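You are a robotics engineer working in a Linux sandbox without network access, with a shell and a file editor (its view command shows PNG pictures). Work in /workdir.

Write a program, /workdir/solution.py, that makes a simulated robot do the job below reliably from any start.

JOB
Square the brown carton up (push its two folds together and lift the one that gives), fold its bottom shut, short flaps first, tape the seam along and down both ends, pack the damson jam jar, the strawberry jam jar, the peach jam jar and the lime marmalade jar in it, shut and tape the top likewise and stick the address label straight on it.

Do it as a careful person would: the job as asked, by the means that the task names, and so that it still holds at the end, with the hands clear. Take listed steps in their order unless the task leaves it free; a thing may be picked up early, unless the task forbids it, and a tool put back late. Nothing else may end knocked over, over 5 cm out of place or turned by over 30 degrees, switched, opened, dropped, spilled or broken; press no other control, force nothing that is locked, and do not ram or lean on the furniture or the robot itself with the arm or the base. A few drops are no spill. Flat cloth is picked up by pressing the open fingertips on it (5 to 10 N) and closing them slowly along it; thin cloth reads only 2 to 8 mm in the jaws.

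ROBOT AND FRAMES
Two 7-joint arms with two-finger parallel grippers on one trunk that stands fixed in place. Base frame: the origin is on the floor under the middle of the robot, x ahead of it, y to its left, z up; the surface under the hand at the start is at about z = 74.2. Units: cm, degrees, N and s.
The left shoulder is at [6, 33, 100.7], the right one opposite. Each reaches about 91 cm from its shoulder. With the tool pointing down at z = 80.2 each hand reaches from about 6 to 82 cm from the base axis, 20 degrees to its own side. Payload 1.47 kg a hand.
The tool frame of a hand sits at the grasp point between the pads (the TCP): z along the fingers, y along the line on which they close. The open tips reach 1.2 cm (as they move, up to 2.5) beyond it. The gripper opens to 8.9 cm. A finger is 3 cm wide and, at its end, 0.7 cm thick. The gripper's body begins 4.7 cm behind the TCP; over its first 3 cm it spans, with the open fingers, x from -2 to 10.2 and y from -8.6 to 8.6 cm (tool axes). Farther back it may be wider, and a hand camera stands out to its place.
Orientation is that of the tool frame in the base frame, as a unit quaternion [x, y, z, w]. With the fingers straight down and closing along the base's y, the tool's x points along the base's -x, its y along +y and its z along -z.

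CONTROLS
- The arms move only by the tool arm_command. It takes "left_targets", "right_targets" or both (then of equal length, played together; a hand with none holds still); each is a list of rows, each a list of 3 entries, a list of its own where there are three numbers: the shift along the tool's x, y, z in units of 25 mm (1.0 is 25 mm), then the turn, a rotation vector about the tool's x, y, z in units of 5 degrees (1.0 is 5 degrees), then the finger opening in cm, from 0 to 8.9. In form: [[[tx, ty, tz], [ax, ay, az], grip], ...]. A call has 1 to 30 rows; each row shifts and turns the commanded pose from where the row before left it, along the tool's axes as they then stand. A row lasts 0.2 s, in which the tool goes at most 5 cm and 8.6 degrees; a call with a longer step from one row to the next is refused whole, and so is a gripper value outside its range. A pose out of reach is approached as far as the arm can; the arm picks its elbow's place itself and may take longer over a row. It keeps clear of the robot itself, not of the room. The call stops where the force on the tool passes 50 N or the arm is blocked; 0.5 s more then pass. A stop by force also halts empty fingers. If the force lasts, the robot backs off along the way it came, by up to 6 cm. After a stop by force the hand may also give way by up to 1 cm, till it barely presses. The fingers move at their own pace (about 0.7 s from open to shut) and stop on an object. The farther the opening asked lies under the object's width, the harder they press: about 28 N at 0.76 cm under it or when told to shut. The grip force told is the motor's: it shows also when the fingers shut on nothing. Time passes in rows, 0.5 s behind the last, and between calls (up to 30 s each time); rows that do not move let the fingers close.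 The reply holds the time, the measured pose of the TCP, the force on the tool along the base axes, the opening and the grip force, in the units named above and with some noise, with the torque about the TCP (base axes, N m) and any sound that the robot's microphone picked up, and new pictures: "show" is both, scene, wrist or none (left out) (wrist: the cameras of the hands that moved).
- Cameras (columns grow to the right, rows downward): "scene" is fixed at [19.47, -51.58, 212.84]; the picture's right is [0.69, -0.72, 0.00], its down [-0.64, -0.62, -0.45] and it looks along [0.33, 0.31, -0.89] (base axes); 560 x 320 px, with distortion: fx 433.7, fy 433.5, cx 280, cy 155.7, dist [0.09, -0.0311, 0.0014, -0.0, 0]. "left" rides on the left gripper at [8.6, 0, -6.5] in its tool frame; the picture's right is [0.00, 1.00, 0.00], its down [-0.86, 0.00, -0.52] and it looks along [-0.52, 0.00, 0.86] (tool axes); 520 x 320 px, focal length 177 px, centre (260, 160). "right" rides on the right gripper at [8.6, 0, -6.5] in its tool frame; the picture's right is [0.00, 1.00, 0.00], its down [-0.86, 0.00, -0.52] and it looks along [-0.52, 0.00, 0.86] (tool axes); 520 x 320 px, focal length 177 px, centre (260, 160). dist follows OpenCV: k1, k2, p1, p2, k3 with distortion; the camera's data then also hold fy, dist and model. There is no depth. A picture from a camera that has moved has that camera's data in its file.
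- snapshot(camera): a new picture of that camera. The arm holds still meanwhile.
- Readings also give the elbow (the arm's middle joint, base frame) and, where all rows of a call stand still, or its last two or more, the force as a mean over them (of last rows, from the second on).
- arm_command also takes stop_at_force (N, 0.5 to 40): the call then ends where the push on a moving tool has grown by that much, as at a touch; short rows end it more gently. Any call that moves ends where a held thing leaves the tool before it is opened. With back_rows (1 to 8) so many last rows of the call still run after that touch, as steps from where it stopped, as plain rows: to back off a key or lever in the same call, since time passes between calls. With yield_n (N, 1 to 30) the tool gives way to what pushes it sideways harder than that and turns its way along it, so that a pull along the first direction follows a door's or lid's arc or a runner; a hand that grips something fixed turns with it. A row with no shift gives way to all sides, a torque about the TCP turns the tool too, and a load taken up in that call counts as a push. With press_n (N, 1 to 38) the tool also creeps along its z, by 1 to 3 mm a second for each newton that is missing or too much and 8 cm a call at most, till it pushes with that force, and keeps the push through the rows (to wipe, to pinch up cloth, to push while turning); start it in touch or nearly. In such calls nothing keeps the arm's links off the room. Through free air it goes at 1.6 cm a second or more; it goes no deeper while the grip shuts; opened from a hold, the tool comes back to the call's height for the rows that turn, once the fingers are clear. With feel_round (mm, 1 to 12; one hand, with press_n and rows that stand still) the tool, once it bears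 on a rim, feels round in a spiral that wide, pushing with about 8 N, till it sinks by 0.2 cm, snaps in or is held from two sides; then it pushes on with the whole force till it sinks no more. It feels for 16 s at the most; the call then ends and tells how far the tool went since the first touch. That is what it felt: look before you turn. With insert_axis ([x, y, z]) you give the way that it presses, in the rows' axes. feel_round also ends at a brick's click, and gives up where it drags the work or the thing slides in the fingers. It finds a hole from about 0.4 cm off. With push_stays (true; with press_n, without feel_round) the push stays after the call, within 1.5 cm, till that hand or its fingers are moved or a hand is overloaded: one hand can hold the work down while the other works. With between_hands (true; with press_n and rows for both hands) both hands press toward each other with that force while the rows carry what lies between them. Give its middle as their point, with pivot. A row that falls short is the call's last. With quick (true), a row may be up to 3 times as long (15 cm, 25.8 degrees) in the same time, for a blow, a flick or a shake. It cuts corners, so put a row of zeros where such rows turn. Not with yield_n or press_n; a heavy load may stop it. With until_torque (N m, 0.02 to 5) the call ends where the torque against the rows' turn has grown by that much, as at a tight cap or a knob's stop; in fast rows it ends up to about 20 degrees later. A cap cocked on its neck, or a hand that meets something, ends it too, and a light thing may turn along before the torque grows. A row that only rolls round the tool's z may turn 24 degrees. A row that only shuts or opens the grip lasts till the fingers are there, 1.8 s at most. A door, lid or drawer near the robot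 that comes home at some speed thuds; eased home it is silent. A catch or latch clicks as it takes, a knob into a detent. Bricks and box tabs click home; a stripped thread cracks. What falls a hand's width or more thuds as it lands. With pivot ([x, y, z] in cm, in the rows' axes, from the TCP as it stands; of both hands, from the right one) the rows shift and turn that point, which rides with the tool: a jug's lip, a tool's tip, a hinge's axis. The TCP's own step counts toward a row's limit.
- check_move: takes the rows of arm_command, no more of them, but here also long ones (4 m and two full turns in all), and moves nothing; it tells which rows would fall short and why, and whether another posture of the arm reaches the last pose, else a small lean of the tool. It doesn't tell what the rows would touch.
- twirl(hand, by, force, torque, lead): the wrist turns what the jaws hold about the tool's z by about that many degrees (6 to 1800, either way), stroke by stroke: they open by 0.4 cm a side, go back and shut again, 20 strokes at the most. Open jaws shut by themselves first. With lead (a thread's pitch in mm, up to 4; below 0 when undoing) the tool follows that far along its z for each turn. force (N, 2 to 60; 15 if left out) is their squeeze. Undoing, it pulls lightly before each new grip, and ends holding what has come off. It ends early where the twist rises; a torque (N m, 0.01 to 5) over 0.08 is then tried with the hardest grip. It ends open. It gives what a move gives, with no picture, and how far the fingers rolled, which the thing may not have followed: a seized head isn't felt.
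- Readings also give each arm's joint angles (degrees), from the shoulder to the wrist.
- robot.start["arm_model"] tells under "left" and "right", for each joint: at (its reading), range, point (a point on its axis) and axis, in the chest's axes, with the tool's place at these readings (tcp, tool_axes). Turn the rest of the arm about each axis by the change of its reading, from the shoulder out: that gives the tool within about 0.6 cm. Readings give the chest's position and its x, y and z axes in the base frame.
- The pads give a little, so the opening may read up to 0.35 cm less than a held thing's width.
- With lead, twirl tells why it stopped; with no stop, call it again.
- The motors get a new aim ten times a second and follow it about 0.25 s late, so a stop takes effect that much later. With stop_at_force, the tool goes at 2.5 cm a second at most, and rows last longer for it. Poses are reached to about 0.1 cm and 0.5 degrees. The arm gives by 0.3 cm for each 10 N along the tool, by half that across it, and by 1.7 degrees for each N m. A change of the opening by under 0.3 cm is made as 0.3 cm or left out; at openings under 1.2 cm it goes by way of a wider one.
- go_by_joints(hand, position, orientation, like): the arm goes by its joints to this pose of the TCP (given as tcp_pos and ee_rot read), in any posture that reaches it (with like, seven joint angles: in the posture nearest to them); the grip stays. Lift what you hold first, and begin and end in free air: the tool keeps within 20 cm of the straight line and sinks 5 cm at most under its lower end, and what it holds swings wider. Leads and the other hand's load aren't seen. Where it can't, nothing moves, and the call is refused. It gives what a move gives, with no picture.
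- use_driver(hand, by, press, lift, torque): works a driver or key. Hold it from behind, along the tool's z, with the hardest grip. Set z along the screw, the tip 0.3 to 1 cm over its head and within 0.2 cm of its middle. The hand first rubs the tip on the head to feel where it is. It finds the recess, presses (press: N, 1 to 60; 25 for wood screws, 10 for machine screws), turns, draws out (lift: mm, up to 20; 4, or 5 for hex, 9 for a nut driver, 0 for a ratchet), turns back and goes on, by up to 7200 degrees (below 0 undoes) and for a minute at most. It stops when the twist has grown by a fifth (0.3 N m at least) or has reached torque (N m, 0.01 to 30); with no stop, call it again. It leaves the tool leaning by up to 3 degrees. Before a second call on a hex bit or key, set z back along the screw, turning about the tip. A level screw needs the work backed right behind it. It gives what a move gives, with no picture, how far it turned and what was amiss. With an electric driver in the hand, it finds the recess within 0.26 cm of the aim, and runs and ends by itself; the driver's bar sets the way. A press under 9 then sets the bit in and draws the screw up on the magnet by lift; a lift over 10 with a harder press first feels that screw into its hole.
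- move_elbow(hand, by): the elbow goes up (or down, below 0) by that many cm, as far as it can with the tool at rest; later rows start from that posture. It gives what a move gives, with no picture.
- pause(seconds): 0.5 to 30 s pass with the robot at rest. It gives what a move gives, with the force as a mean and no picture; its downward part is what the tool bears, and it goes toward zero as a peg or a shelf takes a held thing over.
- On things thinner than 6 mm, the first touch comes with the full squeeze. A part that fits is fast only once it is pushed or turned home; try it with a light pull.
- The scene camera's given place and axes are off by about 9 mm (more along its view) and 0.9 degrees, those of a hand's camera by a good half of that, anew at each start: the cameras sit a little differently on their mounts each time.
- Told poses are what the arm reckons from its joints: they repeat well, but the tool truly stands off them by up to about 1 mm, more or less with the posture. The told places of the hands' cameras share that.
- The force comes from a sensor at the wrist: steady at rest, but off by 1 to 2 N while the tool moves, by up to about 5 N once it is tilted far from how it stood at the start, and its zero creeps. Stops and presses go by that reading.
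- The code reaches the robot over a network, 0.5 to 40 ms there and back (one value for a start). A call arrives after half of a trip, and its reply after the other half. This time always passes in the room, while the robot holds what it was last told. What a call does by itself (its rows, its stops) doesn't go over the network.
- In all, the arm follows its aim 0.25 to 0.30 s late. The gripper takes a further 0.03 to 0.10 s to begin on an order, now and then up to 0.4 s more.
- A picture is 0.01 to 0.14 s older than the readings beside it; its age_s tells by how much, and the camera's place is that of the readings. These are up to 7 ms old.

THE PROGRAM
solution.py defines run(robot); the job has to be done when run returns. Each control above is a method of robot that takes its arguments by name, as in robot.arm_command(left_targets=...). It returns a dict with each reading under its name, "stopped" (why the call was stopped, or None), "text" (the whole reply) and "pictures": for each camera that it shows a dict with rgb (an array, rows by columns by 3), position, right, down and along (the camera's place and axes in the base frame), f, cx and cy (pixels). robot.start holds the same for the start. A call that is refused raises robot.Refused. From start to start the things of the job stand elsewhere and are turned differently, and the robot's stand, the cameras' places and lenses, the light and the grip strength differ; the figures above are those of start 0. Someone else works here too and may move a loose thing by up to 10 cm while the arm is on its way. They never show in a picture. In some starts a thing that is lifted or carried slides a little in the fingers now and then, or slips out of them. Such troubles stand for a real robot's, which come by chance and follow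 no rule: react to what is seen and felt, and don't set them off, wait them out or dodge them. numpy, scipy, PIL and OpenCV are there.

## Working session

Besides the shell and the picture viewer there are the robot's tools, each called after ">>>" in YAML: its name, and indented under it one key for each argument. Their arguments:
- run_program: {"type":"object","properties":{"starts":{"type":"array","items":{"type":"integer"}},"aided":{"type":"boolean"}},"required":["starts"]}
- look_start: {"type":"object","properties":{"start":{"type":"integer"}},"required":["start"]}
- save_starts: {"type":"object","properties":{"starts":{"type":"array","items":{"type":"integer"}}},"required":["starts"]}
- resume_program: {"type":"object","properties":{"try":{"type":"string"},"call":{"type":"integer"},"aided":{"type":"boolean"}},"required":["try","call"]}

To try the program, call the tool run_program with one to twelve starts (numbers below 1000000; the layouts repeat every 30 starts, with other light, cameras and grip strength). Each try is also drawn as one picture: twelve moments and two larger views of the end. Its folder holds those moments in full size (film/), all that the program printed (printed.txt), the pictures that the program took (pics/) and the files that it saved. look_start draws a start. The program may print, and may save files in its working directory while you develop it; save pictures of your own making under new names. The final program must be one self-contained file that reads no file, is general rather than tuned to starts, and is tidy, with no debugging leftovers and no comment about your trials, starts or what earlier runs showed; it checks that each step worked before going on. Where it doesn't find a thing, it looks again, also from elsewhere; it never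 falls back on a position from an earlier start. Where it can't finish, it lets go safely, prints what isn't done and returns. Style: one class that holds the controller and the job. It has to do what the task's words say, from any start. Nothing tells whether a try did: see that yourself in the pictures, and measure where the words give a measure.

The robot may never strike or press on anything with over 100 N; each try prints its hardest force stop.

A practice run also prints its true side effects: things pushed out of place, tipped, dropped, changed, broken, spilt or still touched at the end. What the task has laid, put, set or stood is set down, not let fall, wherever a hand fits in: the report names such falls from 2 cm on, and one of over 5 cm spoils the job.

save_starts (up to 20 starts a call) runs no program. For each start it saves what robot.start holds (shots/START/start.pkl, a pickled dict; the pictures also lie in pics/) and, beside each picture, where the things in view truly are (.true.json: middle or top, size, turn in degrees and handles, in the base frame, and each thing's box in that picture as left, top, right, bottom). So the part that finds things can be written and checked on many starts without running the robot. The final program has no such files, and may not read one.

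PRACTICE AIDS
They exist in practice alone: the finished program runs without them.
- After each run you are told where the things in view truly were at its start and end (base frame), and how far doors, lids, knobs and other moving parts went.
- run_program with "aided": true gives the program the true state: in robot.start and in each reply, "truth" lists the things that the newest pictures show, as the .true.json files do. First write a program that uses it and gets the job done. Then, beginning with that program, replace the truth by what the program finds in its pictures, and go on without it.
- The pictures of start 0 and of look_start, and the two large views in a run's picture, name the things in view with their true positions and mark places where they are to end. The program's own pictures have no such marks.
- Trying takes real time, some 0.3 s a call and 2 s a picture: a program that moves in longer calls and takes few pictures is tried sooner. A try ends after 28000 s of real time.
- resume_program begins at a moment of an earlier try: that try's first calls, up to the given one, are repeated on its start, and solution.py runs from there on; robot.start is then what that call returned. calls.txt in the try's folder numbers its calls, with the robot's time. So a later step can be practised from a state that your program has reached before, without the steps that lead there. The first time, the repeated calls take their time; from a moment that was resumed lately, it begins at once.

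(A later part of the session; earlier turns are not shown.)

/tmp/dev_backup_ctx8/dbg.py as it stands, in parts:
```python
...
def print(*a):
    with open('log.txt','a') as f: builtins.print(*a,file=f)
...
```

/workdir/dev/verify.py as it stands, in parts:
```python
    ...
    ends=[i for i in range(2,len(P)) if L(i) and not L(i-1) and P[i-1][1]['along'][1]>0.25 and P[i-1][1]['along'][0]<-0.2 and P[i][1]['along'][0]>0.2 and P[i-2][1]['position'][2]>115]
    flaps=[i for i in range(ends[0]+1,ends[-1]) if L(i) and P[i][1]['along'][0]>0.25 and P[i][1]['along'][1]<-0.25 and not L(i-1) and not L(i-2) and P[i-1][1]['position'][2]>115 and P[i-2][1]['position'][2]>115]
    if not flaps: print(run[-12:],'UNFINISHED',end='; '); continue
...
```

View /workdir/v/a1.png

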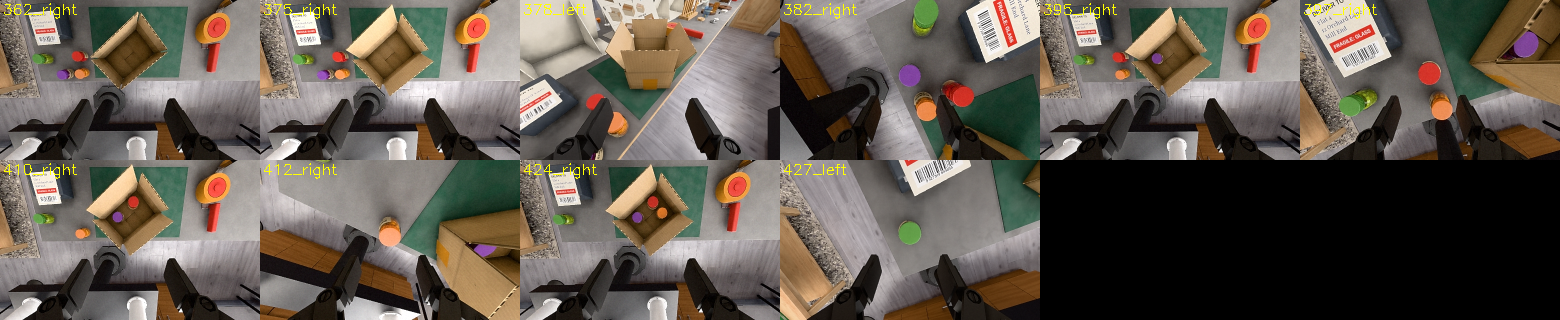

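View /workdir/v/g363.png

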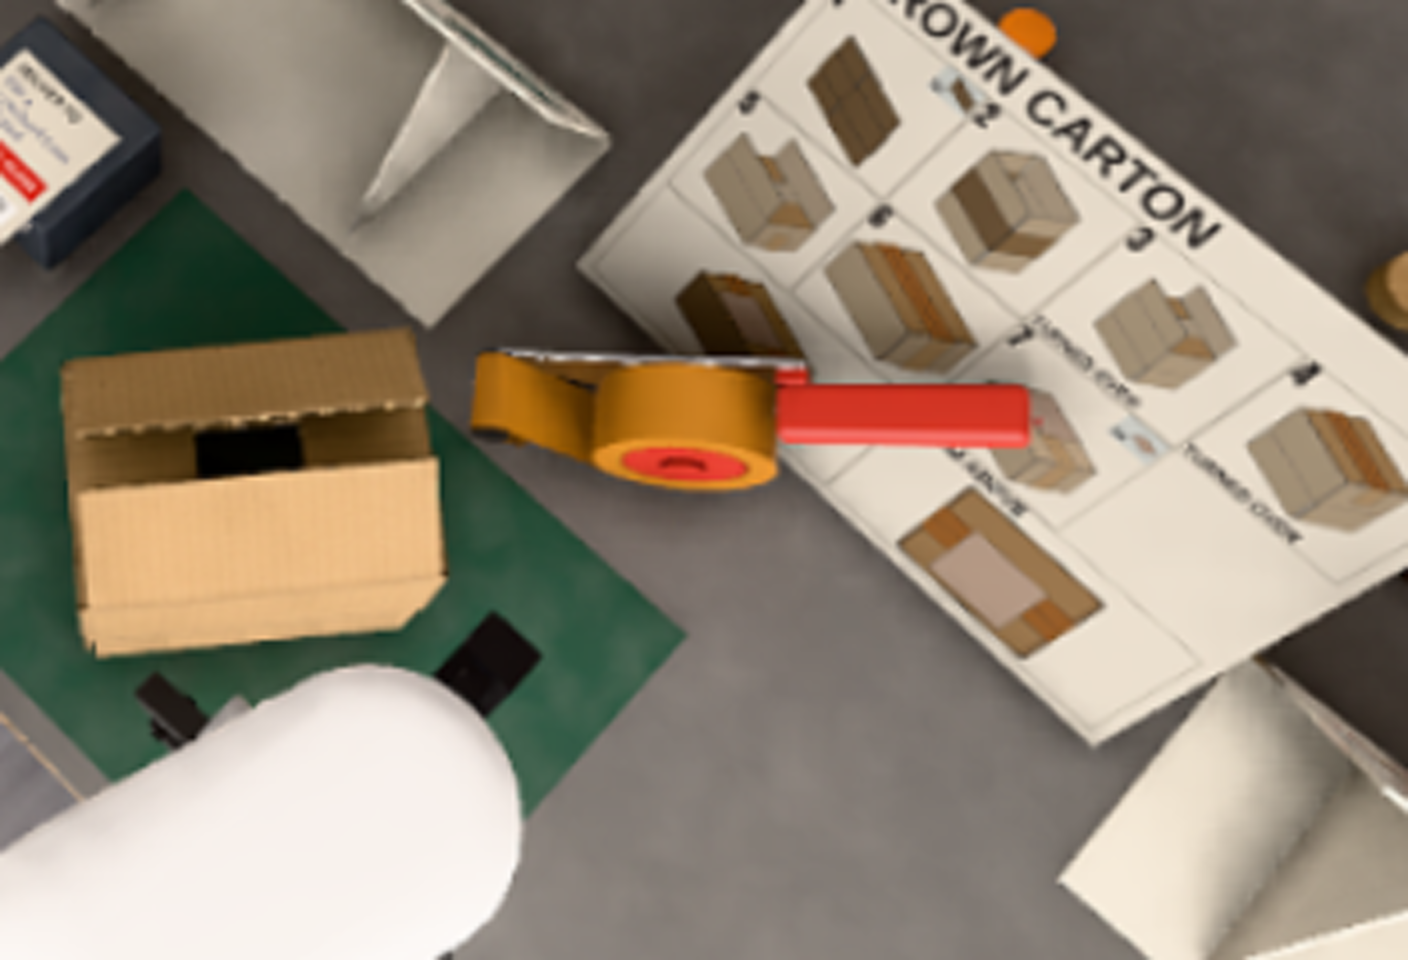

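```bash
cd /workdir && sed -i "s/^    flaps=\[i for/    if not ends: print(run[-12:],'UNFINISHED',end='; '); continue\n    flaps=[i for/" dev/verify.py && python3 dev/verify.py 121 0 6 && cp v/a.png v/a0.png && python3 dev/verify.py 121 6 6 && cp v/a.png v/a1.png
cat > solution.py <<'E'
def run(robot):
    print(robot.start['text'][:1500])
    r=robot.snapshot(camera='right'); r=robot.snapshot(camera='scene')
    print([ (t['name'],t) for t in r.get('truth',[]) if 'gun' in str(t)] if isinstance(r.get('truth'),list) else r.get('truth'))
E
```

```text
121_start359 2; 121_start360 2; 121_start361 2; 121_start362 2; 121_start363 UNFINISHED; 121_start364 2; 121_start365 2; 121_start366 2; 121_start367 2; 121_start368 2; 121_start369 2; 121_start370 2; 
```

>>> resume_program:
  try: "121_start363"
  call: 130
  aided: true

```text
start 363: the program ran to its end; ended at 269 s after 2 calls; force stops 0; side effects: jam carton back bottom is still touched; jam carton front bottom is still touched; picture: runs/122_start363/film.png
truly, at the start (base frame, cm): brown carton middle [65.1, -14.5, 74.4], turned -72.0 degrees; damson jam jar middle [44.9, 10.2, 77.1], turned -85.0 degrees; brown carton inside top [61.3, -15.7, 81.5], turned -72.0 degrees; strawberry jam jar middle [56.1, 5.8, 77.1], turned 152.0 degrees; peach jam jar middle [57.3, 18.6, 77.1], turned 33.0 degrees; lime marmalade jar middle [47.4, 21.1, 77.1], turned 178.0 degrees; address label middle [68.4, 7.0, 81.5], turned -92.0 degrees; brown carton left bottom flap middle [56.8, -14.0, 75.0], turned to 0.0 degrees (shut 90.0, open 0.0); brown carton front bottom flap middle [57.4, -17.0, 74.4], turned to 0.0 degrees (shut 90.0, open 0.0); brown carton left wall middle [64.2, -11.7, 75.0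], turned to 2.0 degrees (shut 90.0, open 0.0)
truly, at the end (base frame, cm): brown carton middle [57.3, -25.7, 85.8], turned -40.0 degrees; damson jam jar middle [44.9, 10.2, 77.1], turned -85.0 degrees; brown carton inside top [61.8, -20.2, 89.8], turned -40.0 degrees; strawberry jam jar middle [56.1, 5.8, 77.1], turned 152.0 degrees; peach jam jar middle [57.3, 18.6, 77.1], turned 33.0 degrees; lime marmalade jar middle [47.4, 21.1, 77.1], turned 178.0 degrees; address label middle [68.4, 7.0, 81.5], turned -92.0 degrees; brown carton left bottom flap middle [56.8, -16.1, 90.1], turned to 89.4 degrees (shut 90.0, open 0.0); brown carton front bottom flap middle [59.5, -23.0, 90.7], turned to 85.1 degrees (shut 90.0, open 0.0); brown carton left wall middle [54.1, -13.7, 85.8], turned to 89.0 degrees (shut 90.0, open 0.0); brown carton back bottom flap middle [64.3, -17.5, 90.7], turned to 85.2 degrees (shut 90.0, open 0.0); brown carton back wall middle [66.6, -14.8, 85.8], turned to 91.0 degrees (shut 90.0, open 0.0); brown carton right bottom flap middle [67.1, -24.4, 90.1], turned to 89.4 degrees (shut 90.0, open 0.0); brown carton left top flap middle [54.1, -13.7, 78.1], turned to 0.0 degrees (shut 90.0, open 0.0); brown carton front top flap middle [57.3, -25.6, 77.7], turned to 1.5 degrees (shut 90.0, open 0.0); brown carton back top flap middle [66.5, -14.8, 77.7], turned to 1.6 degrees (shut 90.0, open 0.0)
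truly, parts that move: brown carton left bottom flap turns from 90 (shut) to 0 (open) degrees: 0 at the start, 0 to 102.4 on the way, 89.4 at the end; brown carton front bottom flap turns from 90 (shut) to 0 (open) degrees: 0 at the start, -0.6 to 90.3 on the way, 85.1 at the end; brown carton left wall turns from 90 (shut) to 0 (open) degrees: 2 at the start, 2 to 134.9 on the way, 89 at the end; brown carton back bottom flap turns from 90 (shut) to 0 (open) degrees: 0 at the start, -0.4 to 90.3 on the way, 85.2 at the end; brown carton back wall turns from 90 (shut) to 0 (open) degrees: 178 at the start, 45.1 to 178 on the way, 91 at the end; brown carton left top flap turns from 90 (shut) to 0 (open) degrees: 0 at the start, 0 to 0 on the way, 0 at the end; brown carton front top flap turns from 90 (shut) to 0 (open) degrees: 0 at the start, -0.6 to 2.2 on the way, 1.5 at the end; brown carton back top flap turns from 90 (shut) to 0 (open) degrees: 0 at the start, -0.1 to 1.7 on the way, 1.6 at the end
clock: 268.8
left_tcp_pos: [56.44, -15.84, 93.7]
left_ee_rot: [0.843, -0.316, 0.408, 0.153]
left_contact_force: [0.0, 0.4, 5.8]
left_torque: [0.0, 0.06, -0.01]
left_gripper_width: 3.6
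left_finger_force: 0.0
left_joint angles: [42.8, 33.4, 13.4, 89.0, 112.0, -15.9, -110.5]
left_elbow: [20.11, 18.2, 122.39]
right_tcp_pos: [73.73, -29.96, 104.06]
right_ee_rot: [-0.403, 0.833, 0.139, 0.354]
right_contact_force: [0.2, -0.9, -0.1]
right_torque: [0.11, 0.02, 0.08]
right_gripper_width: 0.0
right_finger_force: 22.5
right_joint angles: [-15.4, 21.3, 11.5, 91.2, 43.4, 47.0, 98.0]
right_elbow: [21.19, -36.09, 126.1]
right joints allow a turn about the tool's z of: [80.0, -330.0]
chest position: [0.0, 0.0, 100.69]
chest axes: [[1.0, 0.0, 0.0001], [0.0, 1.0, 0.0], [-0.0001, 0.0, 1.0]]
stopped in row 6 (right hand): the held thing left the tool; the commanded pose is now the measured one
[]
```

View /workdir/v/a0.png

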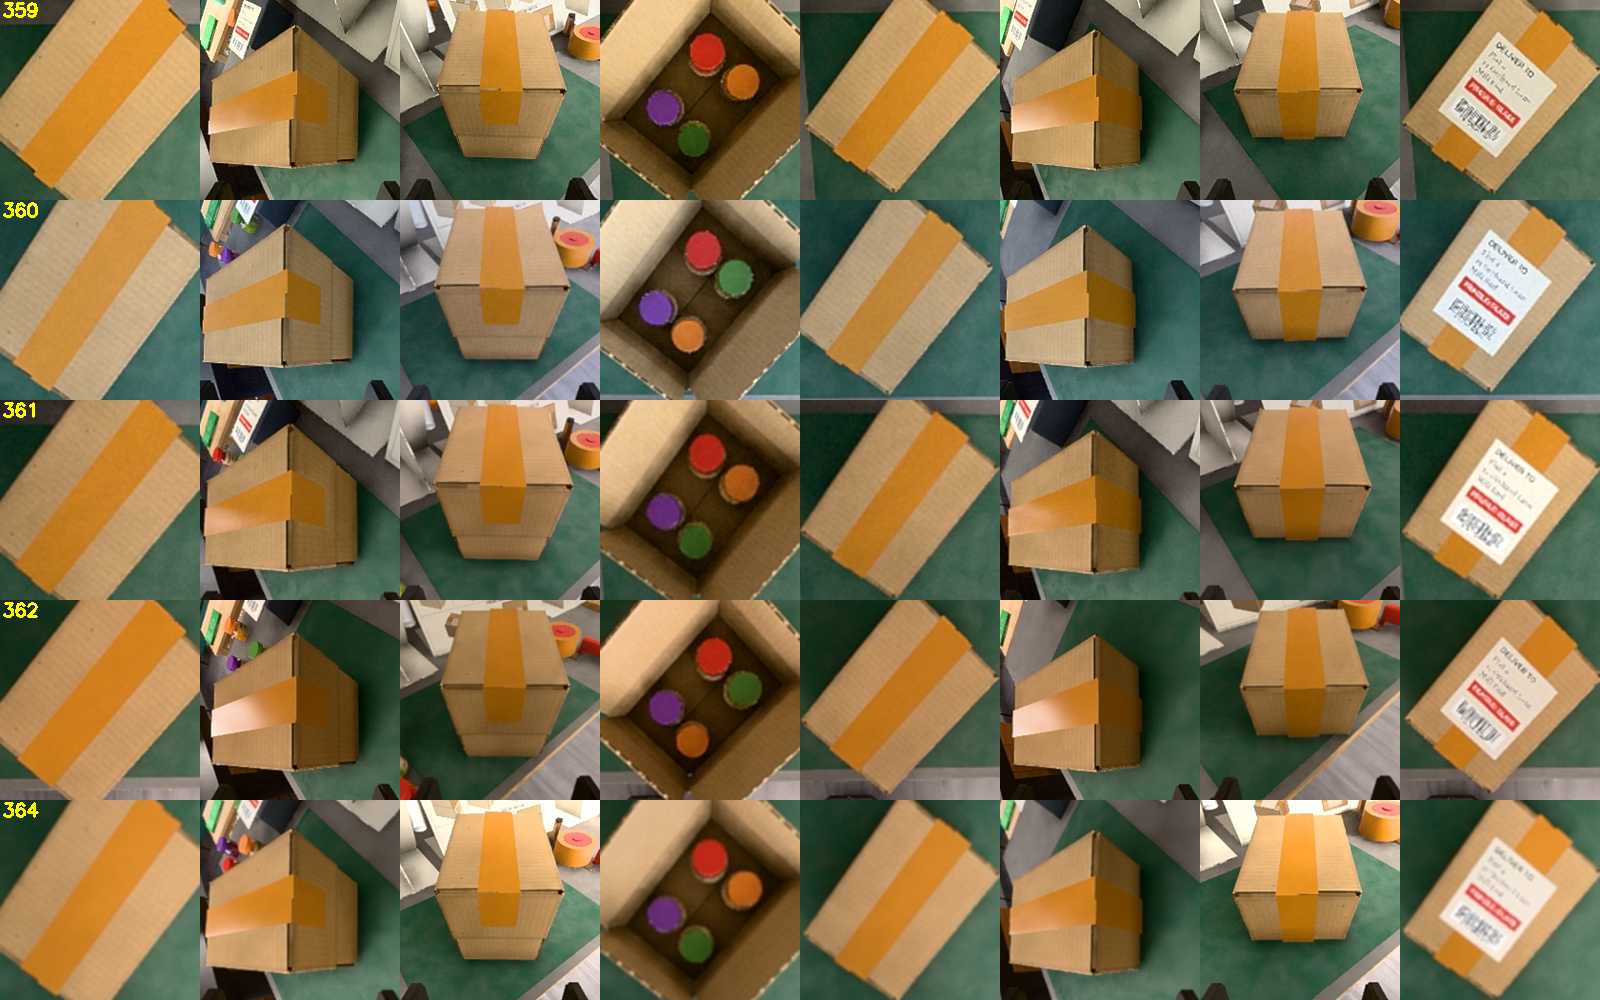

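View /workdir/v/a1.png

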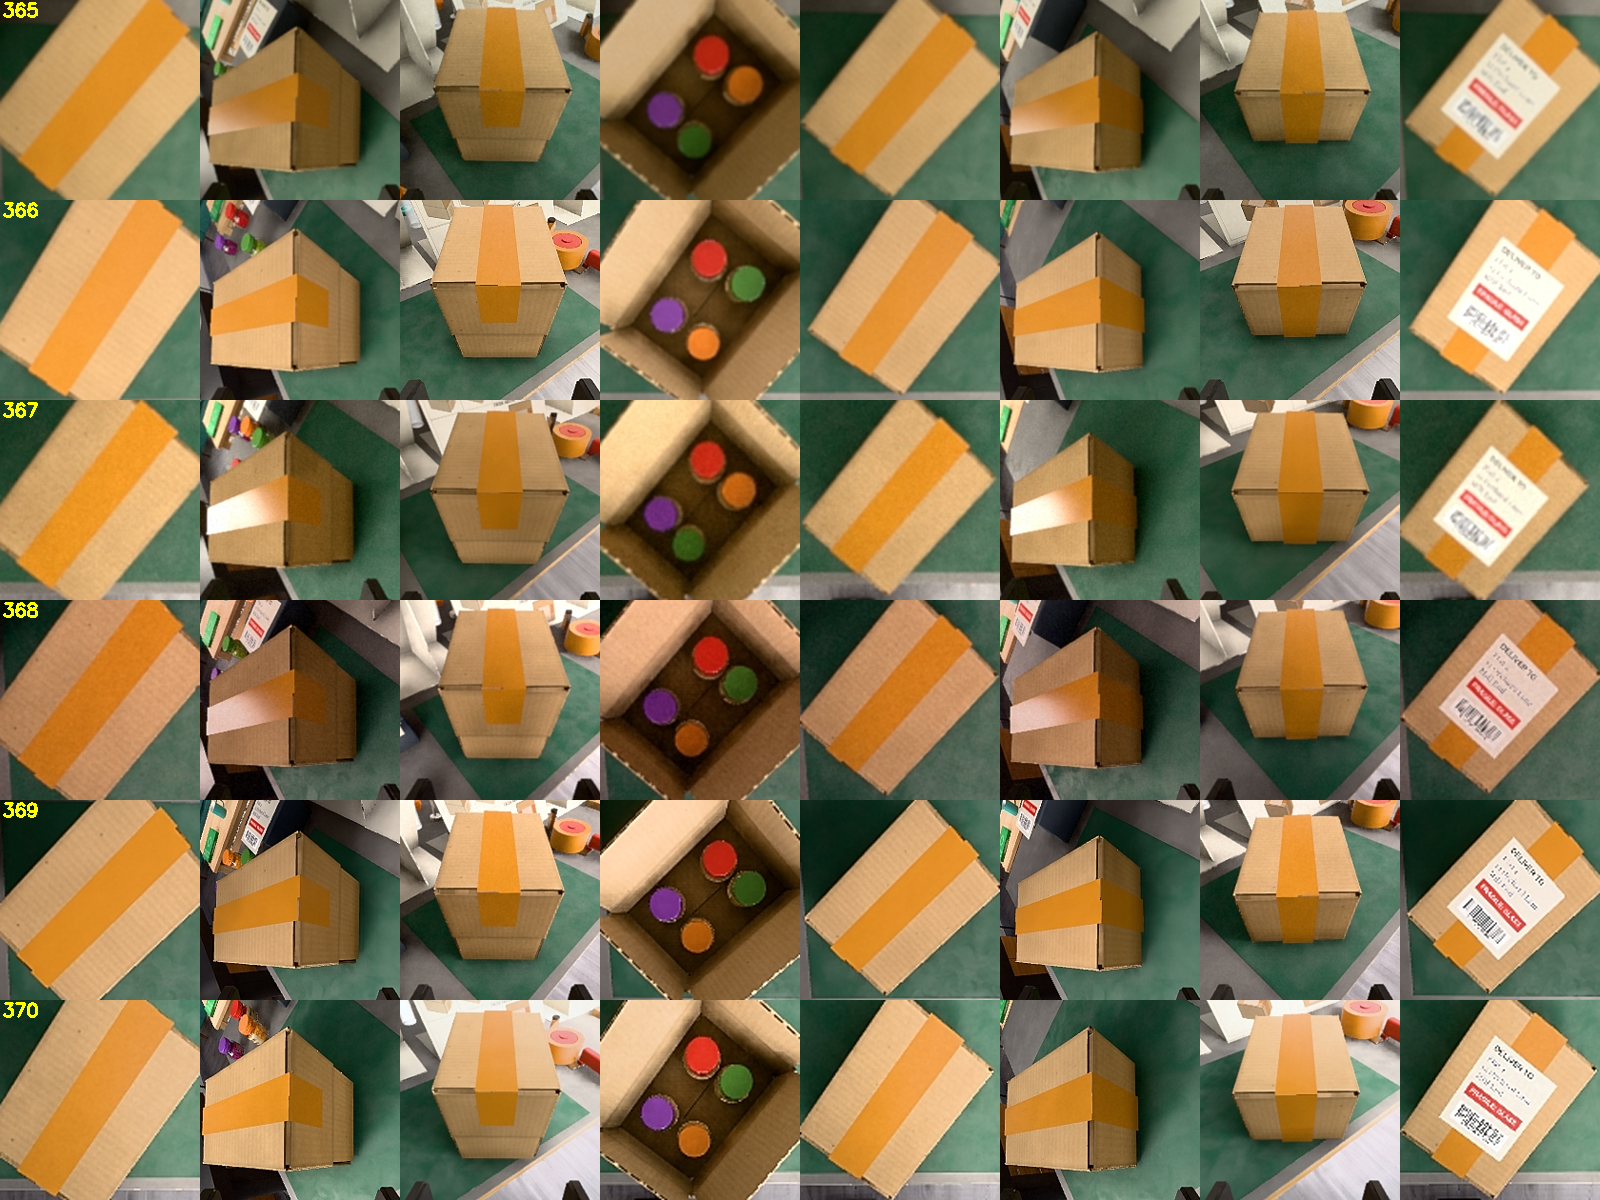

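```bash
cd /workdir && cp dev/final_121.py solution.py; grep -h "left the tool\|TROUBLE" runs/*/log.txt 2>/dev/null | grep -i "gun\|left the" | sed 's/^[0-9 .]*//' | sort | uniq -c | sort -rn | head -20; sed -n 40,67p dev/p0_head.py; grep -n "def gun_shape" -A14 dev/p0_shapes.py; grep -n "def room_for" -B1 -A32 dev/p1_motion.py dev/p*.py | head -60
```

```text
      2 TROUBLE the tape gun hangs askew in the fingers L[-5.1,0.2,5.6] F[0.7,0.3,16.1] w3.3 [43,35,1,115,-4,-22,1] R[16.9,1.4,26.9] F[-0.7,0.7,-4.3] w2.2 [-14,11,6,99,46,46,99] roller[14.7,4.2,4.9]
      2 TROUBLE the tape gun hangs askew in the fingers L[-5.0,0.0,5.9] F[-1.1,-0.7,17.0] w3.3 [53,32,-5,105,32,-10,-23] R[26.8,-29.7,10.9] F[-0.6,-0.1,-3.1] w2.2 [-26,31,1,72,4,67,-27] roller[35.2,-27.2,-6.9]
      2 TROUBLE the tape gun hangs askew in the fingers L[-5.0,-0.3,5.9] F[-0.1,0.3,15.8] w3.6 [44,36,15,84,116,-17,-117] R[16.9,1.2,27.3] F[1.8,0.0,-3.7] w2.2 [-26,19,19,76,26,62,114] roller[15.0,14.0,0.9]
      2 TROUBLE the tape gun hangs askew in the fingers L[-5.0,-0.0,5.9] F[-0.8,-0.9,16.1] w3.6 [56,30,-7,107,35,-11,-24] R[28.2,-28.7,11.0] F[-0.8,-0.4,-3.3] w2.2 [-26,32,1,70,3,68,-25] roller[37.1,-25.9,-7.3]
      2 TROUBLE the tape gun hangs askew in the fingers L[-4.9,0.3,5.6] F[0.1,0.6,18.2] w3.6 [10,53,59,102,58,-37,-86] R[17.0,1.4,27.1] F[-1.2,0.3,-5.0] w2.2 [-14,12,6,97,44,47,100] roller[14.7,8.8,5.7]
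      2 TROUBLE the tape gun hangs askew in the fingers L[-4.9,0.1,5.9] F[-0.6,-0.6,16.7] w3.5 [55,31,-7,105,34,-10,-24] R[27.0,-29.6,11.0] F[-0.9,-0.7,-4.0] w2.2 [-26,31,0,72,3,67,-26] roller[35.4,-27.3,-6.9]
      2 TROUBLE the tape gun hangs askew in the fingers L[-4.9,0.1,5.9] F[-0.3,-0.9,16.0] w3.6 [55,31,-8,106,32,-10,-22] R[27.4,-29.1,10.9] F[-1.2,-0.7,-4.2] w2.2 [-25,31,0,72,3,67,-26] roller[35.8,-26.7,-7.5]
      2 TROUBLE the tape gun hangs askew in the fingers L[-4.9,-0.3,5.8] F[-1.6,-0.4,17.4] w3.7 [74,37,-30,95,86,4,-67] R[26.5,-30.2,10.9] F[0.3,-0.9,-3.5] w2.2 [-28,30,3,73,2,67,-26] roller[35.6,-27.3,-5.6]
      2 TROUBLE the tape gun hangs askew in the fingers L[-4.9,-0.1,5.9] F[-0.4,0.9,15.8] w3.6 [58,30,-7,108,31,-10,-21] R[16.9,1.2,27.3] F[2.1,-0.1,-4.0] w2.2 [-29,17,22,79,30,60,111] roller[14.6,12.9,3.4]
      2 TROUBLE the fingers came down on the tape gun L[-4.1,-1.1,7.7] F[-0.1,0.4,2.7] w3.6 [42,41,7,88,6,-3,-12] R[16.9,-12.9,-8.4] F[0.7,-1.5,-1.1] w6.5 [22,42,-41,112,-52,0,96]
      1 TROUBLE the tape gun slipped out of the fingers L[-66.3,24.9,23.7] F[0.2,0.2,-0.1] w0.0 [-7,-29,1,119,0,90,-6] R[30.8,-24.7,2.9] F[-0.0,-1.3,-0.1] w0.0 [-48,34,17,89,11,35,-45] snap
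      1 TROUBLE the tape gun slipped out of the fingers L[-64.8,24.2,23.7] F[-0.3,-0.1,-0.4] w0.0 [-8,-29,1,118,1,90,-6] R[27.4,-20.8,14.2] F[-0.2,-0.2,-0.3] w0.0 [-32,20,0,85,11,61,-18]
      1 TROUBLE the tape gun slipped out of the fingers L[-58.8,25.1,30.4] F[0.4,-0.4,-0.4] w0.0 [-7,-29,1,118,0,90,-6] R[24.7,-22.7,17.4] F[0.7,0.6,-0.3] w0.0 [-29,26,10,80,0,63,-20]
      1 TROUBLE the tape gun slipped out of the fingers L[-58.7,28.8,23.7] F[0.4,-0.3,0.8] w0.0 [-7,-29,1,119,0,90,-6] R[24.5,-32.3,11.4] F[-0.6,-0.1,0.0] w0.0 [-36,17,1,92,7,61,-35]
      1 TROUBLE the tape gun slipped out of the fingers L[-57.9,26.1,23.7] F[0.2,-0.1,-0.1] w0.0 [-7,-29,1,118,0,90,-6] R[24.2,-23.5,11.2] F[-1.4,0.8,0.4] w0.0 [-30,25,10,82,0,63,-20] thud
      1 TROUBLE the tape gun slipped out of the fingers L[-56.9,25.9,30.3] F[0.9,0.3,0.4] w0.0 [-8,-29,1,119,1,90,-6] R[21.6,-32.7,17.8] F[0.3,-0.2,0.2] w0.0 [-30,9,-1,102,6,59,-34]
      1 TROUBLE the tape gun slipped out of the fingers L[-54.7,27.8,23.7] F[0.0,0.0,0.2] w0.0 [-7,-29,1,119,0,90,-6] R[23.8,-32.7,-6.2] F[0.1,-0.3,1.1] w0.0 [-46,25,15,119,88,18,-121]
      1 TROUBLE the tape gun slipped out of the fingers L[-51.4,28.8,30.3] F[0.2,-0.4,-0.4] w0.0 [-7,-29,1,119,0,89,-6] R[19.7,-28.2,5.6] F[0.1,-1.1,0.5] w0.0 [-37,12,21,130,72,4,-85]
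      1 TROUBLE the tape gun slipped out of the fingers L[-51.4,28.7,23.7] F[-0.7,0.2,0.0] w0.0 [-8,-29,2,119,1,90,-6] R[16.1,-26.7,12.1] F[-0.3,0.0,0.1] w0.0 [-21,2,1,111,6,55,-17] thud
      1 TROUBLE the tape gun slipped out of the fingers L[-50.2,29.8,23.7] F[-0.3,0.2,-0.1] w0.0 [-7,-29,1,118,0,90,-6] R[18.2,-27.5,-0.8] F[0.7,0.1,0.3] w0.0 [-46,11,29,131,63,9,-83]
HALF_LENGTH, HALF_WIDTH, FLAP, CARD = 10.0, 7.0, 7.0, 0.38
SHORT_HINGE, LONG_HINGE, LID = 4.2, 4.58, 4.96
FLAT_HALF_LENGTH = 17.2
ROLL = -70  # how far from upright the hands are rolled when they begin a quarter turn of the carton
MIDDLE_HEIGHT = {'flat': 0.55, 'lying': 7.38, 'on flaps': 11.58, 'upright': 4.96}

# The tape gun, from the middle of its outline: along it toward the roller, and across it toward the roll.
GUN_GRIP, GUN_ROLLER, GUN_ROLL = np.array([-5.2, -1.74, 0.25]), np.array([14.1, -5, 0.5]), np.array([4.1, 0.95, 0])
GUN_HEIGHT, GUN_LEAN, GUN_SAG, ROLLER_RADIUS, EDGE_RADIUS = 76.9, 42, 46.5, 1.2, 1.55
ROLLER_AT_WALL = HALF_LENGTH + CARD + ROLLER_RADIUS
GUN_WAY = ((14.4, 3, 12), (11.6, -6, 3), (11.6, 0, 3), (9.3, 1.2, 18), (2.5, 1.2, 18), (-8.8, 1.2, 48), (-11.6, 0, 54),
           (-11.6, -6.8, 54))  # the roller's s, its height over the lid, and the handle's tilt

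# The jars, and their places in the carton.
JARS = ('damson jam jar', 'strawberry jam jar', 'peach jam jar', 'lime marmalade jar')
JAR_RADIUS, LID_RADIUS, JAR_HEIGHT, JAR_GRIP_HEIGHT = 2.5, 2.0, 6.2, 4.7
JAR_SLOTS = ((-3.9, 2.9, 22), (3.9, 2.9, 22), (-3.9, -2.9, 0), (3.9, -2.9, 0))  # s, t, and the hand's tilt

# A fallen jar: how far it is from upright, and the grasps for it. A grasp has the hand's camera toward the lid (1) or
# toward the base (-1), a lean of the wrist toward the lid, and a merit for how well the jar can then be stood up.
FALLEN_TILT, FALLEN_GRASPS = 94, ((1, 30, 2), (-1, 60, 2), (1, 15, 1), (1, 0, 0))

# The label: how far its stripe is from its near end, how deep it is gripped, and by what angle it droops.
LABEL_HALF_SIZE, LABEL_HEIGHT, LABEL_STRIPE, LABEL_GRIP, LABEL_DROOP = np.array([5.7, 4.6, 0]), 81.5, 4.5, 1.5, 6

GOOD_FIT = 0.88  # how well the carton's outline has to agree with a picture

# Ranges of hue, each with a least saturation, chroma and brightness.
36:def gun_shape():
37-    """The red parts of the tape gun: the core of its roll and its handle."""
38-    return [drum(GUN_ROLL + 2.6 * Z, 3.7, 0.05), block([-9.2, GUN_GRIP[1], GUN_GRIP[2]], [6.1, 1.05, 1.4])]
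39-
40-
41-def fallen_jar_shape(x, y, yaw):
42-    """The lid and the filled body of a jar that lies on the table with its lid toward a direction."""
43-    return placed([drum(2.5 * Z, LID_RADIUS, 0.6), drum(-1.1 * Z, 2.25, 1.85)],
44-                  [x, y, TABLE_TOP + JAR_RADIUS], turned(Z, yaw) @ turned(Y, FALLEN_TILT))
45-
46-
47-def hand_shape(opening):
48-    """The two fingers, their links, and then the rest of the hand."""
49-    return ([block([0, side * (opening / 2 + 0.8), finger_reach(opening) - 3], [1.9, 1.3, 3.5]) for side in (-1, 1)]
50-            + [block([0, side * (opening / 4 + 4), -4.5], [2.2, 2.6, 2.2]) for side in (-1, 1)]
dev/p3_box.py-10-
dev/p3_box.py:11:    def room_for(self, pose, touching):
dev/p3_box.py-12-        """How far a hand at this pose stays from the things on the table, but for the one that it is to touch."""
dev/p3_box.py-13-        def gap(middle, half, yaw=0):
dev/p3_box.py-14-            beyond = abs((points - middle) @ turned(Z, yaw)) - half
dev/p3_box.py-15-            return (np.linalg.norm(np.maximum(beyond, 0), axis=1) + np.minimum(beyond.max(1), 0)).min()
dev/p3_box.py-16-
dev/p3_box.py-17-        points = pose[0] + hand_outline(pose[2]) @ pose[1].T
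dev/p3_box.py-18-        lean = self.free_flaps().min()
dev/p3_box.py-19-        top, width = LID + FLAP * (lean < 70), HALF_WIDTH + CARD + FLAP * sin(max(0, -lean))
dev/p3_box.py-20-        gaps = {'leaflets': gap(self.mat + [33, 0, 10], [15, 80, 10]),
dev/p3_box.py-21-                'carton': gap(self.at(0, 0, top - 12), [HALF_LENGTH + CARD, width, 12], bearing(self.u))}
dev/p3_box.py-22-        if self.gun:
dev/p3_box.py-23-            gaps['tape gun'] = gap(self.gun[0], [15.3, 6.3, 2.9], self.gun[1])
dev/p3_box.py-24-        if self.label:
dev/p3_box.py-25-            gaps['feeder'] = gap(self.label[0] + 2.6 * heading(self.label[1]) - 4 * Z, [5.9, 6, 4.2], self.label[1])
dev/p3_box.py-26-            gaps['label'] = gap(self.label[0] + 0.8 * Z, LABEL_HALF_SIZE + [0.5, 0.5, 1.4], self.label[1])
dev/p3_box.py-27-        for name, place in self.jars.items():
dev/p3_box.py-28-            apart = np.linalg.norm((points - place)[:, :2], axis=1) - JAR_RADIUS
dev/p3_box.py-29-            gaps[name] = np.maximum(apart, points[:, 2] - place[2] - JAR_HEIGHT / 2).min()
dev/p3_box.py-30-        return min(size for name, size in gaps.items() if name != touching)
dev/p3_box.py-31-
dev/p3_box.py-32-    def best_on_mat(self, merit):
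dev/p3_box.py-33-        return max((self.mat + [x, y, 0] for x in range(-8, 5) for y in range(-5, 8)), key=merit)
dev/p3_box.py-34-
dev/p3_box.py-35-    def turning_place(self):
dev/p3_box.py-36-        """Where both hands have reach and room at the carton's ends all through a turn."""
dev/p3_box.py-37-        def merit(place):
dev/p3_box.py-38-            poses = [item for roll, height in ((ROLL, 8.9), (ROLL + 90, 7.4))
dev/p3_box.py-39-                     for item in self.clamping(place + height * Z, -Y, roll, 12).items()]
dev/p3_box.py-40-            spare = [min(reach_left_over(hand, pose) - 1.5, self.room_for(pose, 'carton'), 2) for hand, pose in poses]
dev/p3_box.py-41-            return min(spare) + 0.1 * sum(spare) - 0.03 * (place[0] - 57) ** 2 - 0.004 * (place[1] - self.mat[1]) ** 2
dev/p3_box.py-42-
dev/p3_box.py-43-        return self.best_on_mat(merit)
```

```bash
cd /workdir && cat dev/p1_motion.py; cat dev/truth.py
```

```text
class Trouble(Exception):
    """A step did not work."""


class Refusal(Trouble):
    """The robot refused a call."""


class Slipped(Trouble):
    """What a hand carried has left it."""


class CartonPacker:
    def __init__(self, robot):
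        self.robot = robot
        self.reading = dict(robot.start)
        self.aim = {hand: (*self.pose(hand), 0.0 if self.reading[hand + '_finger_force'] > 10
                           else min(8.9, self.opening(hand))) for hand in HANDS}
        self.camera_error = self.white = None
        self.held = self.held_tilt = self.held_aside = self.taken_at = self.mat = self.label = None
        self.gun = self.gun_home = self.gun_lean = self.gun_axes = self.roller = None
        self.middle, self.u, self.v, self.skew, self.leans = np.zeros(3), -Y, X, 0, np.zeros((2, 3))
        self.stance, self.possible_stances = 'flat', set()
        self.label_in_hand = self.label_laid = False
        self.jars, self.lifted, self.packed, self.tried_grasps, self.sounds = {}, set(), {}, [], ''

    # ---------------------------------------------------------------- readings and motion

    def call(self, control, **arguments):
        try:
            reply = getattr(self.robot, control)(**arguments)
        except self.robot.Refused as refusal:
            raise Refusal(f'the robot refused a move ({refusal})') from None
        self.reading.update(reply)
        self.sounds += reply.get('heard') or ''
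        return reply

    def pose(self, hand):
        return (np.array(self.reading[hand + '_tcp_pos'], float),
                Rotation.from_quat(self.reading[hand + '_ee_rot']).as_matrix())

    def opening(self, hand):
        return self.reading[hand + '_gripper_width']

    def force(self, hand):
        return np.array(self.reading[hand + '_contact_force'], float)

    def tips(self, hand):
        position, axes = self.pose(hand)
        return position + finger_reach(min(8.9, self.opening(hand))) * axes[:, 2]

    def path(self, ways, step, turn, rows, on):
        """The poses, row by row, that take each hand through its waypoints."""
        paths = {hand: [self.aim[hand] if on else (*self.pose(hand), self.aim[hand][2])] for hand in ways}
        for index in range(max(map(len, ways.values()))):
            legs, count = {}, rows
            for hand, way in ways.items():
                start, given = paths[hand][-1], (*way[min(index, len(way) - 1)], None, None)
                end = [old if new is None else new for old, new in zip(start, given)]
                (swing0, twist0), (swing1, twist1) = (swing_and_twist(hand, pose[1]) for pose in (start, end))
                degrees = np.degrees(np.linalg.norm(swing1 - swing0)) + abs(twist1 - twist0)
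                if degrees < 40:
                    degrees = 1.05 * np.linalg.norm(turn_vector(start[1].T @ end[1]))
                count = max(count, int(np.ceil(max(np.linalg.norm(end[0] - start[0]) / step, degrees / turn))))
                legs[hand] = np.r_[start[0], swing0, twist0], np.r_[end[0], swing1, twist1], end[2]
            for hand, (first, last, opening) in legs.items():
                for row in np.linspace(first, last, count + 1)[1:]:
                    paths[hand].append((row[:3], cv2.Rodrigues(row[3:6])[0] @ DOWN @ turned(Z, row[6]), opening))
        return paths

    @staticmethod
    def rows_of(path):
        return [[(axes.T @ (end - start) / 2.5).tolist(), (turn_vector(axes.T @ end_axes) / 5).tolist(), float(opening)]
                for (start, axes, _), (end, end_axes, opening) in zip(path, path[1:])]

    def move(self, left=None, right=None, step=4.5, turn=8.4, rows=1, hold=0, on=False, must=True, **options):
        """Take the hands through poses; a part left out or None stays. Tells whether they got there untouched.

        The way starts from the measured pose, or with `on` from the last aim, which keeps a push as it is.
        Without `must`, it is no trouble if a hand stops short.
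        """
        ways = {hand: way if isinstance(way, list) else [way]
                for hand, way in zip(HANDS, (left, right)) if way is not None}
        paths = {hand: path + path[-1:] * hold for hand, path in self.path(ways, step, turn, rows, on).items()}
        while min(map(len, paths.values())) > 1:
            parts = {hand: path[:31] for hand, path in paths.items()}
            reply = self.call('arm_command', **{hand + '_targets': self.rows_of(part) for hand, part in parts.items()},
                              **options)
            stop, short = reply['stopped'] or '', 'out of reach' in reply['text']
            self.aim.update({hand: part[-1] for hand, part in parts.items()})
            for hand in HANDS if stop else parts if short or 'press_n' in options else ():
                self.aim[hand] = (*self.pose(hand), self.aim[hand][2])
            self.check_hold()
            if 'left the tool' in stop:
                row = int(re.search(r'row (\d+)', stop).group(1))
                paths = self.path({hand: path[row:] for hand, path in paths.items()}, step, turn, 1, False)
            elif stop or short:
                self.need(not (must and short), 'a hand could not reach its place')
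                self.need(not must or 'stop_at_force' in options, 'a hand met something in its way')
                return False
            else:
                paths = {hand: path[30:] for hand, path in paths.items()}
        return True

    def shift(self, hand, by, **options):
        start = self.aim[hand] if options.get('on') else self.pose(hand)
        return self.move(**{hand: (start[0] + by,)}, **options)

    def grip(self, hand, opening):
        self.move(**{hand: (None, None, opening)}, on=True)
        return self.opening(hand)

    def bear(self, hand, push, free, travel=2.0):
        """Feel ahead till the hand pushes with a force and nothing sideways, by the reading `free` of no touch."""
        start, size = self.aim[hand][0], np.linalg.norm(push)
        for _ in range(14):
            felt, fingers = free - self.force(hand), self.aim[hand][1][:, 2]
            missing = push - felt
            if np.linalg.norm(missing) < max(1.0, 0.15 * size):
                return True
            if np.linalg.norm(self.pose(hand)[0] - start) > travel:
                break
            step = 0.06 * missing - 0.035 * fingers * (fingers @ missing)
            if felt @ push < size:
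                step = 0.4 * push / size
            self.shift(hand, step / max(1, np.linalg.norm(step) / 0.7), step=0.5, hold=1, on=True, must=False)
        return felt @ push > 0.6 * size ** 2

    @staticmethod
    def raised(hand, pose, height):
        """A pose brought to a height, and drawn toward the shoulder as far as the arm's length asks."""
        pose = (np.r_[pose[0][:2], height], *pose[1:])
        while reach_left_over(hand, pose) < 2.5:
            pose = moved(pose, unit((SHOULDER[hand] - pose[0]) * [1, 1, 0]))
        return pose

    def rise(self, hand, height):
        if self.pose(hand)[0][2] < height - 1:
            self.move(**{hand: self.raised(hand, self.pose(hand), height)}, must=False)

    def tool_at(self, hand, angles):
        """Where the tool would be with the arm's joints at these angles."""
        model = self.robot.start['arm_model'][hand]
        position, axes = np.array(model['tcp']), np.transpose(model['tool_axes'])
        for at, point, axis, angle in list(zip(model['at'], model['point'], model['axis'], angles))[::-1]:
            turn = turned(axis, angle - at)
            position, axes = point + turn @ (position - point), turn @ axes
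        return position + self.reading['chest position'], axes

    def angles_after(self, hand, angles, poses):
        """The joint angles with which the arm ends a way, given that it always turns its joints as little as it can."""
        def miss(angles):
            position, axes = self.tool_at(hand, angles)
            return np.r_[pose[0] - position, turn_vector(pose[1] @ axes.T)]

        for pose in poses:
            for _ in range(2):
                slopes = approx_fprime(angles, miss, 0.01)
                angles = angles - slopes.T @ np.linalg.solve(slopes @ slopes.T + 1e-5 * np.eye(6), miss(angles))
        return angles

    def bend_toward(self, hand, like):
        """Lead the tool along the way that it would go if the joints turned evenly to some angles, but not low.

        The wrist's bend changes last: to pass through straight while the forearm rolls would end in another posture.
        """
        for joints in (np.arange(7) != 5, np.arange(7) == 5):
            for parts in (3, 2, 1):
                now = np.array(self.reading[hand + '_joint angles'])
                way = [self.tool_at(hand, now + joints * (like - now) * f / parts) for f in (1 / 3, 2 / 3, 1)]
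                way = [(np.r_[position[:2], max(position[2], 105)], axes) for position, axes in way]
                self.move(**{hand: way}, must=False)

    def go_by_joints(self, hand, pose, like):
        reply = self.call('go_by_joints', hand=hand, position=pose[0].tolist(), like=list(like),
                          orientation=Rotation.from_matrix(pose[1]).as_quat().tolist())
        self.aim[hand] = (*self.pose(hand), self.aim[hand][2])
        self.check_hold()
        self.need(not reply['stopped'], 'a hand met something in its way')

    def go(self, hand, pose, like):
        """Take a hand through free air to a pose, in the arm's posture that is nearest to some joint angles."""
        self.rise(hand, 107)
        for higher in (0, 1, 2):
            with contextlib.suppress(Refusal):
                return self.go_by_joints(hand, moved(pose, higher * Z), like)
        self.bend_toward(hand, like)
        self.move(**{hand: pose[:2]})

    def carries(self, hand):
        return self.held[1] if self.held and self.held[0] == hand else None

    def check_hold(self):
        """Notice when the fingers have shut on nothing, although they should carry a thing."""
        if self.held and self.opening(self.held[0]) < 1:
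            name, self.held = self.held[1], None
            raise Slipped(f'the {name} slipped out of the fingers')

    def rest(self, hand):
        self.go(hand, (REST[hand], DOWN), ELBOW_UP)

    def need(self, condition, trouble):
        if not condition:
            raise Trouble(trouble)

    def mark(self, tag, *values):
        pass

import builtins, pickle
REFUSED_FREE=0
np.set_printoptions(precision=2,suppress=True,linewidth=200)
def log(*a):
    with open('log.txt','a') as f: builtins.print(*a,file=f)
def r1(v): return '['+','.join('%.1f'%x for x in v)+']'
class Dev(CartonPacker):
    ncall=0; verbose=True; shots=0
    def call(s,name,**kw):
        with open('states.pkl','ab') as f: pickle.dump((s.ncall,{k:v for k,v in s.__dict__.items() if k not in('robot','reading','overview','peek','heard')}),f)
        s.ncall+=1; before={h:(s.reading[h+'_joint angles'],s.aim[h]) for h in HANDS}; r=s.logged(name,kw)
        with open('calls.pkl','ab') as f: pickle.dump(dict(n=s.ncall,name=name,kw=kw,before=before,after={k:v for k,v in r.items() if k not in('pictures','truth')}),f)
        if (r['stopped'] and 'as was asked' not in r['stopped']) or 'out of reach' in r['text']:
            log('  !!',s.ncall,(r['stopped'] or '')[:110],[l[:210] for l in r['text'].split('\n') if 'out of reach' in l],[[int(x) for x in s.reading[h+'_joint angles']] for h in HANDS])
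            if s.strict and ('passed its limit' in (r['stopped'] or '') or 'blocked' in (r['stopped'] or '')): s.need(False,'hard stop')
        snd=[l for l in r['text'].split('\n') if 'ound' in l or 'heard' in l or 'microphone' in l]
        s.heard=s.heard+[l.replace('heard: ','') for l in snd]
        return r
    def logged(s,name,kw):
        try: return super().call(name,**kw)
        except Refusal as e: s.ncall-=REFUSED_FREE; log('  !!',s.ncall,name,e); raise
    def T(s):
        T=s.reading.get('truth',[]); T=T['things'] if isinstance(T,dict) else T
        return {t['name'].replace('brown carton ',''):t for t in T}
    def mark(s,tag,*values):
        if values: return log(s.ncall,tag,*[np.round(v,2) if v is not None and not isinstance(v,str) else v for v in values])
        B=np.array([s.u,s.v,Z]); out=[s.ncall,tag]
        if tag.startswith('roll'):
            p,R=s.pose('right'); a,A,_=s.aim['right']; o=s.at(0,0,LID)
            return log(*out,'at',r1((B@(p+R@s.roller-o))[::2]),'aim',r1((B@(a+A@s.roller-o))[::2]),'F'+r1(B@s.force('right')),'LF'+r1(B@s.force('left')),*s.noises())
        for h in HANDS:
            out+=[h[0].upper()+r1(B@(s.tips(h)-s.middle)),'F'+r1(B@s.force(h)),'w%.1f'%s.opening(h),str([int(x) for x in s.reading[h+'_joint angles']]).replace(' ','')]
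        if s.held==('right','tape gun') and s.roller is not None and s.opening('right')>1.5 and s.aim['right'][2]==0:
            p,R=s.pose('right'); out+=['roller'+r1(B@(p+R@s.roller-s.at(0,0,LID)))]
        if tag in('flat','lifted'): out+=['span %.2f'%np.linalg.norm(s.tips('left')-s.tips('right'))]
        log(*out,*s.noises())
        if s.verbose and tag in s.peek: s.state()
    heard=[]
    def noises(s): h,s.heard=s.heard,[]; return h
    peek=(); strict=True
    def state(s,cam='scene'):
        s.call('snapshot',camera=cam); T=s.T(); B=np.array([s.u,s.v,Z])
        nm=lambda n:''.join(w[:2] if w in('back','bottom') else w[0] for w in n.split() if w!='flap')
        log('     ',' '.join(f"{nm(n)}={t['now']}" for n,t in T.items() if 'now' in t),'|',*[nm(n)+r1(B@(np.array(t['centre'])-s.middle)) for n,t in T.items() if n.endswith(('wall','carton')) or ' jar' in n and np.linalg.norm(np.array(t['centre'])-s.middle)<12],T.get('inside',{}).get('yaw'))
    def view(s,hand,picture=None):
        v=super().view(hand,picture)
        pickle.dump(dict(view={**v,'rgb':(v['rgb']*255).astype(np.uint8),'hsv':None},white=s.white[hand],truth=s.T(),hand=hand,pose=s.pose(hand),box=(s.middle,s.u,s.stance,s.leans),gun=s.gun,mat=s.mat),open('k%03d_%s.pkl'%(s.ncall,hand),'wb')); return v
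    def fit_carton(s,view,stance,any_flaps):
        r=super().fit_carton(view,stance,any_flaps)
        if any_flaps: s.call('snapshot',camera='scene'); log('      flaps',' '.join(f"{n}={t['now']}" for n,t in s.T().items() if 'now' in t and 'flap' in n))
        T=s.T()
        if r[0]>GOOD_FIT and 'left wall' in T and 'right wall' in T and s.stance!='flat':
            l,q=np.array(T['left wall']['centre']),np.array(T['right wall']['centre']); log('      true',r1((l+q)/2),'%.1f'%((bearing(q-l)+180)%180-180),'wall',T['left wall'].get('now'))
        return r

def resumed(robot):
    import base64; b=Dev(robot); b.__dict__.update(pickle.loads(base64.b64decode(STATE))); return b
def guarded(b,job):
    try: job()
    except Trouble as e: log('GAVE UP',repr(e))
    b.state()
```

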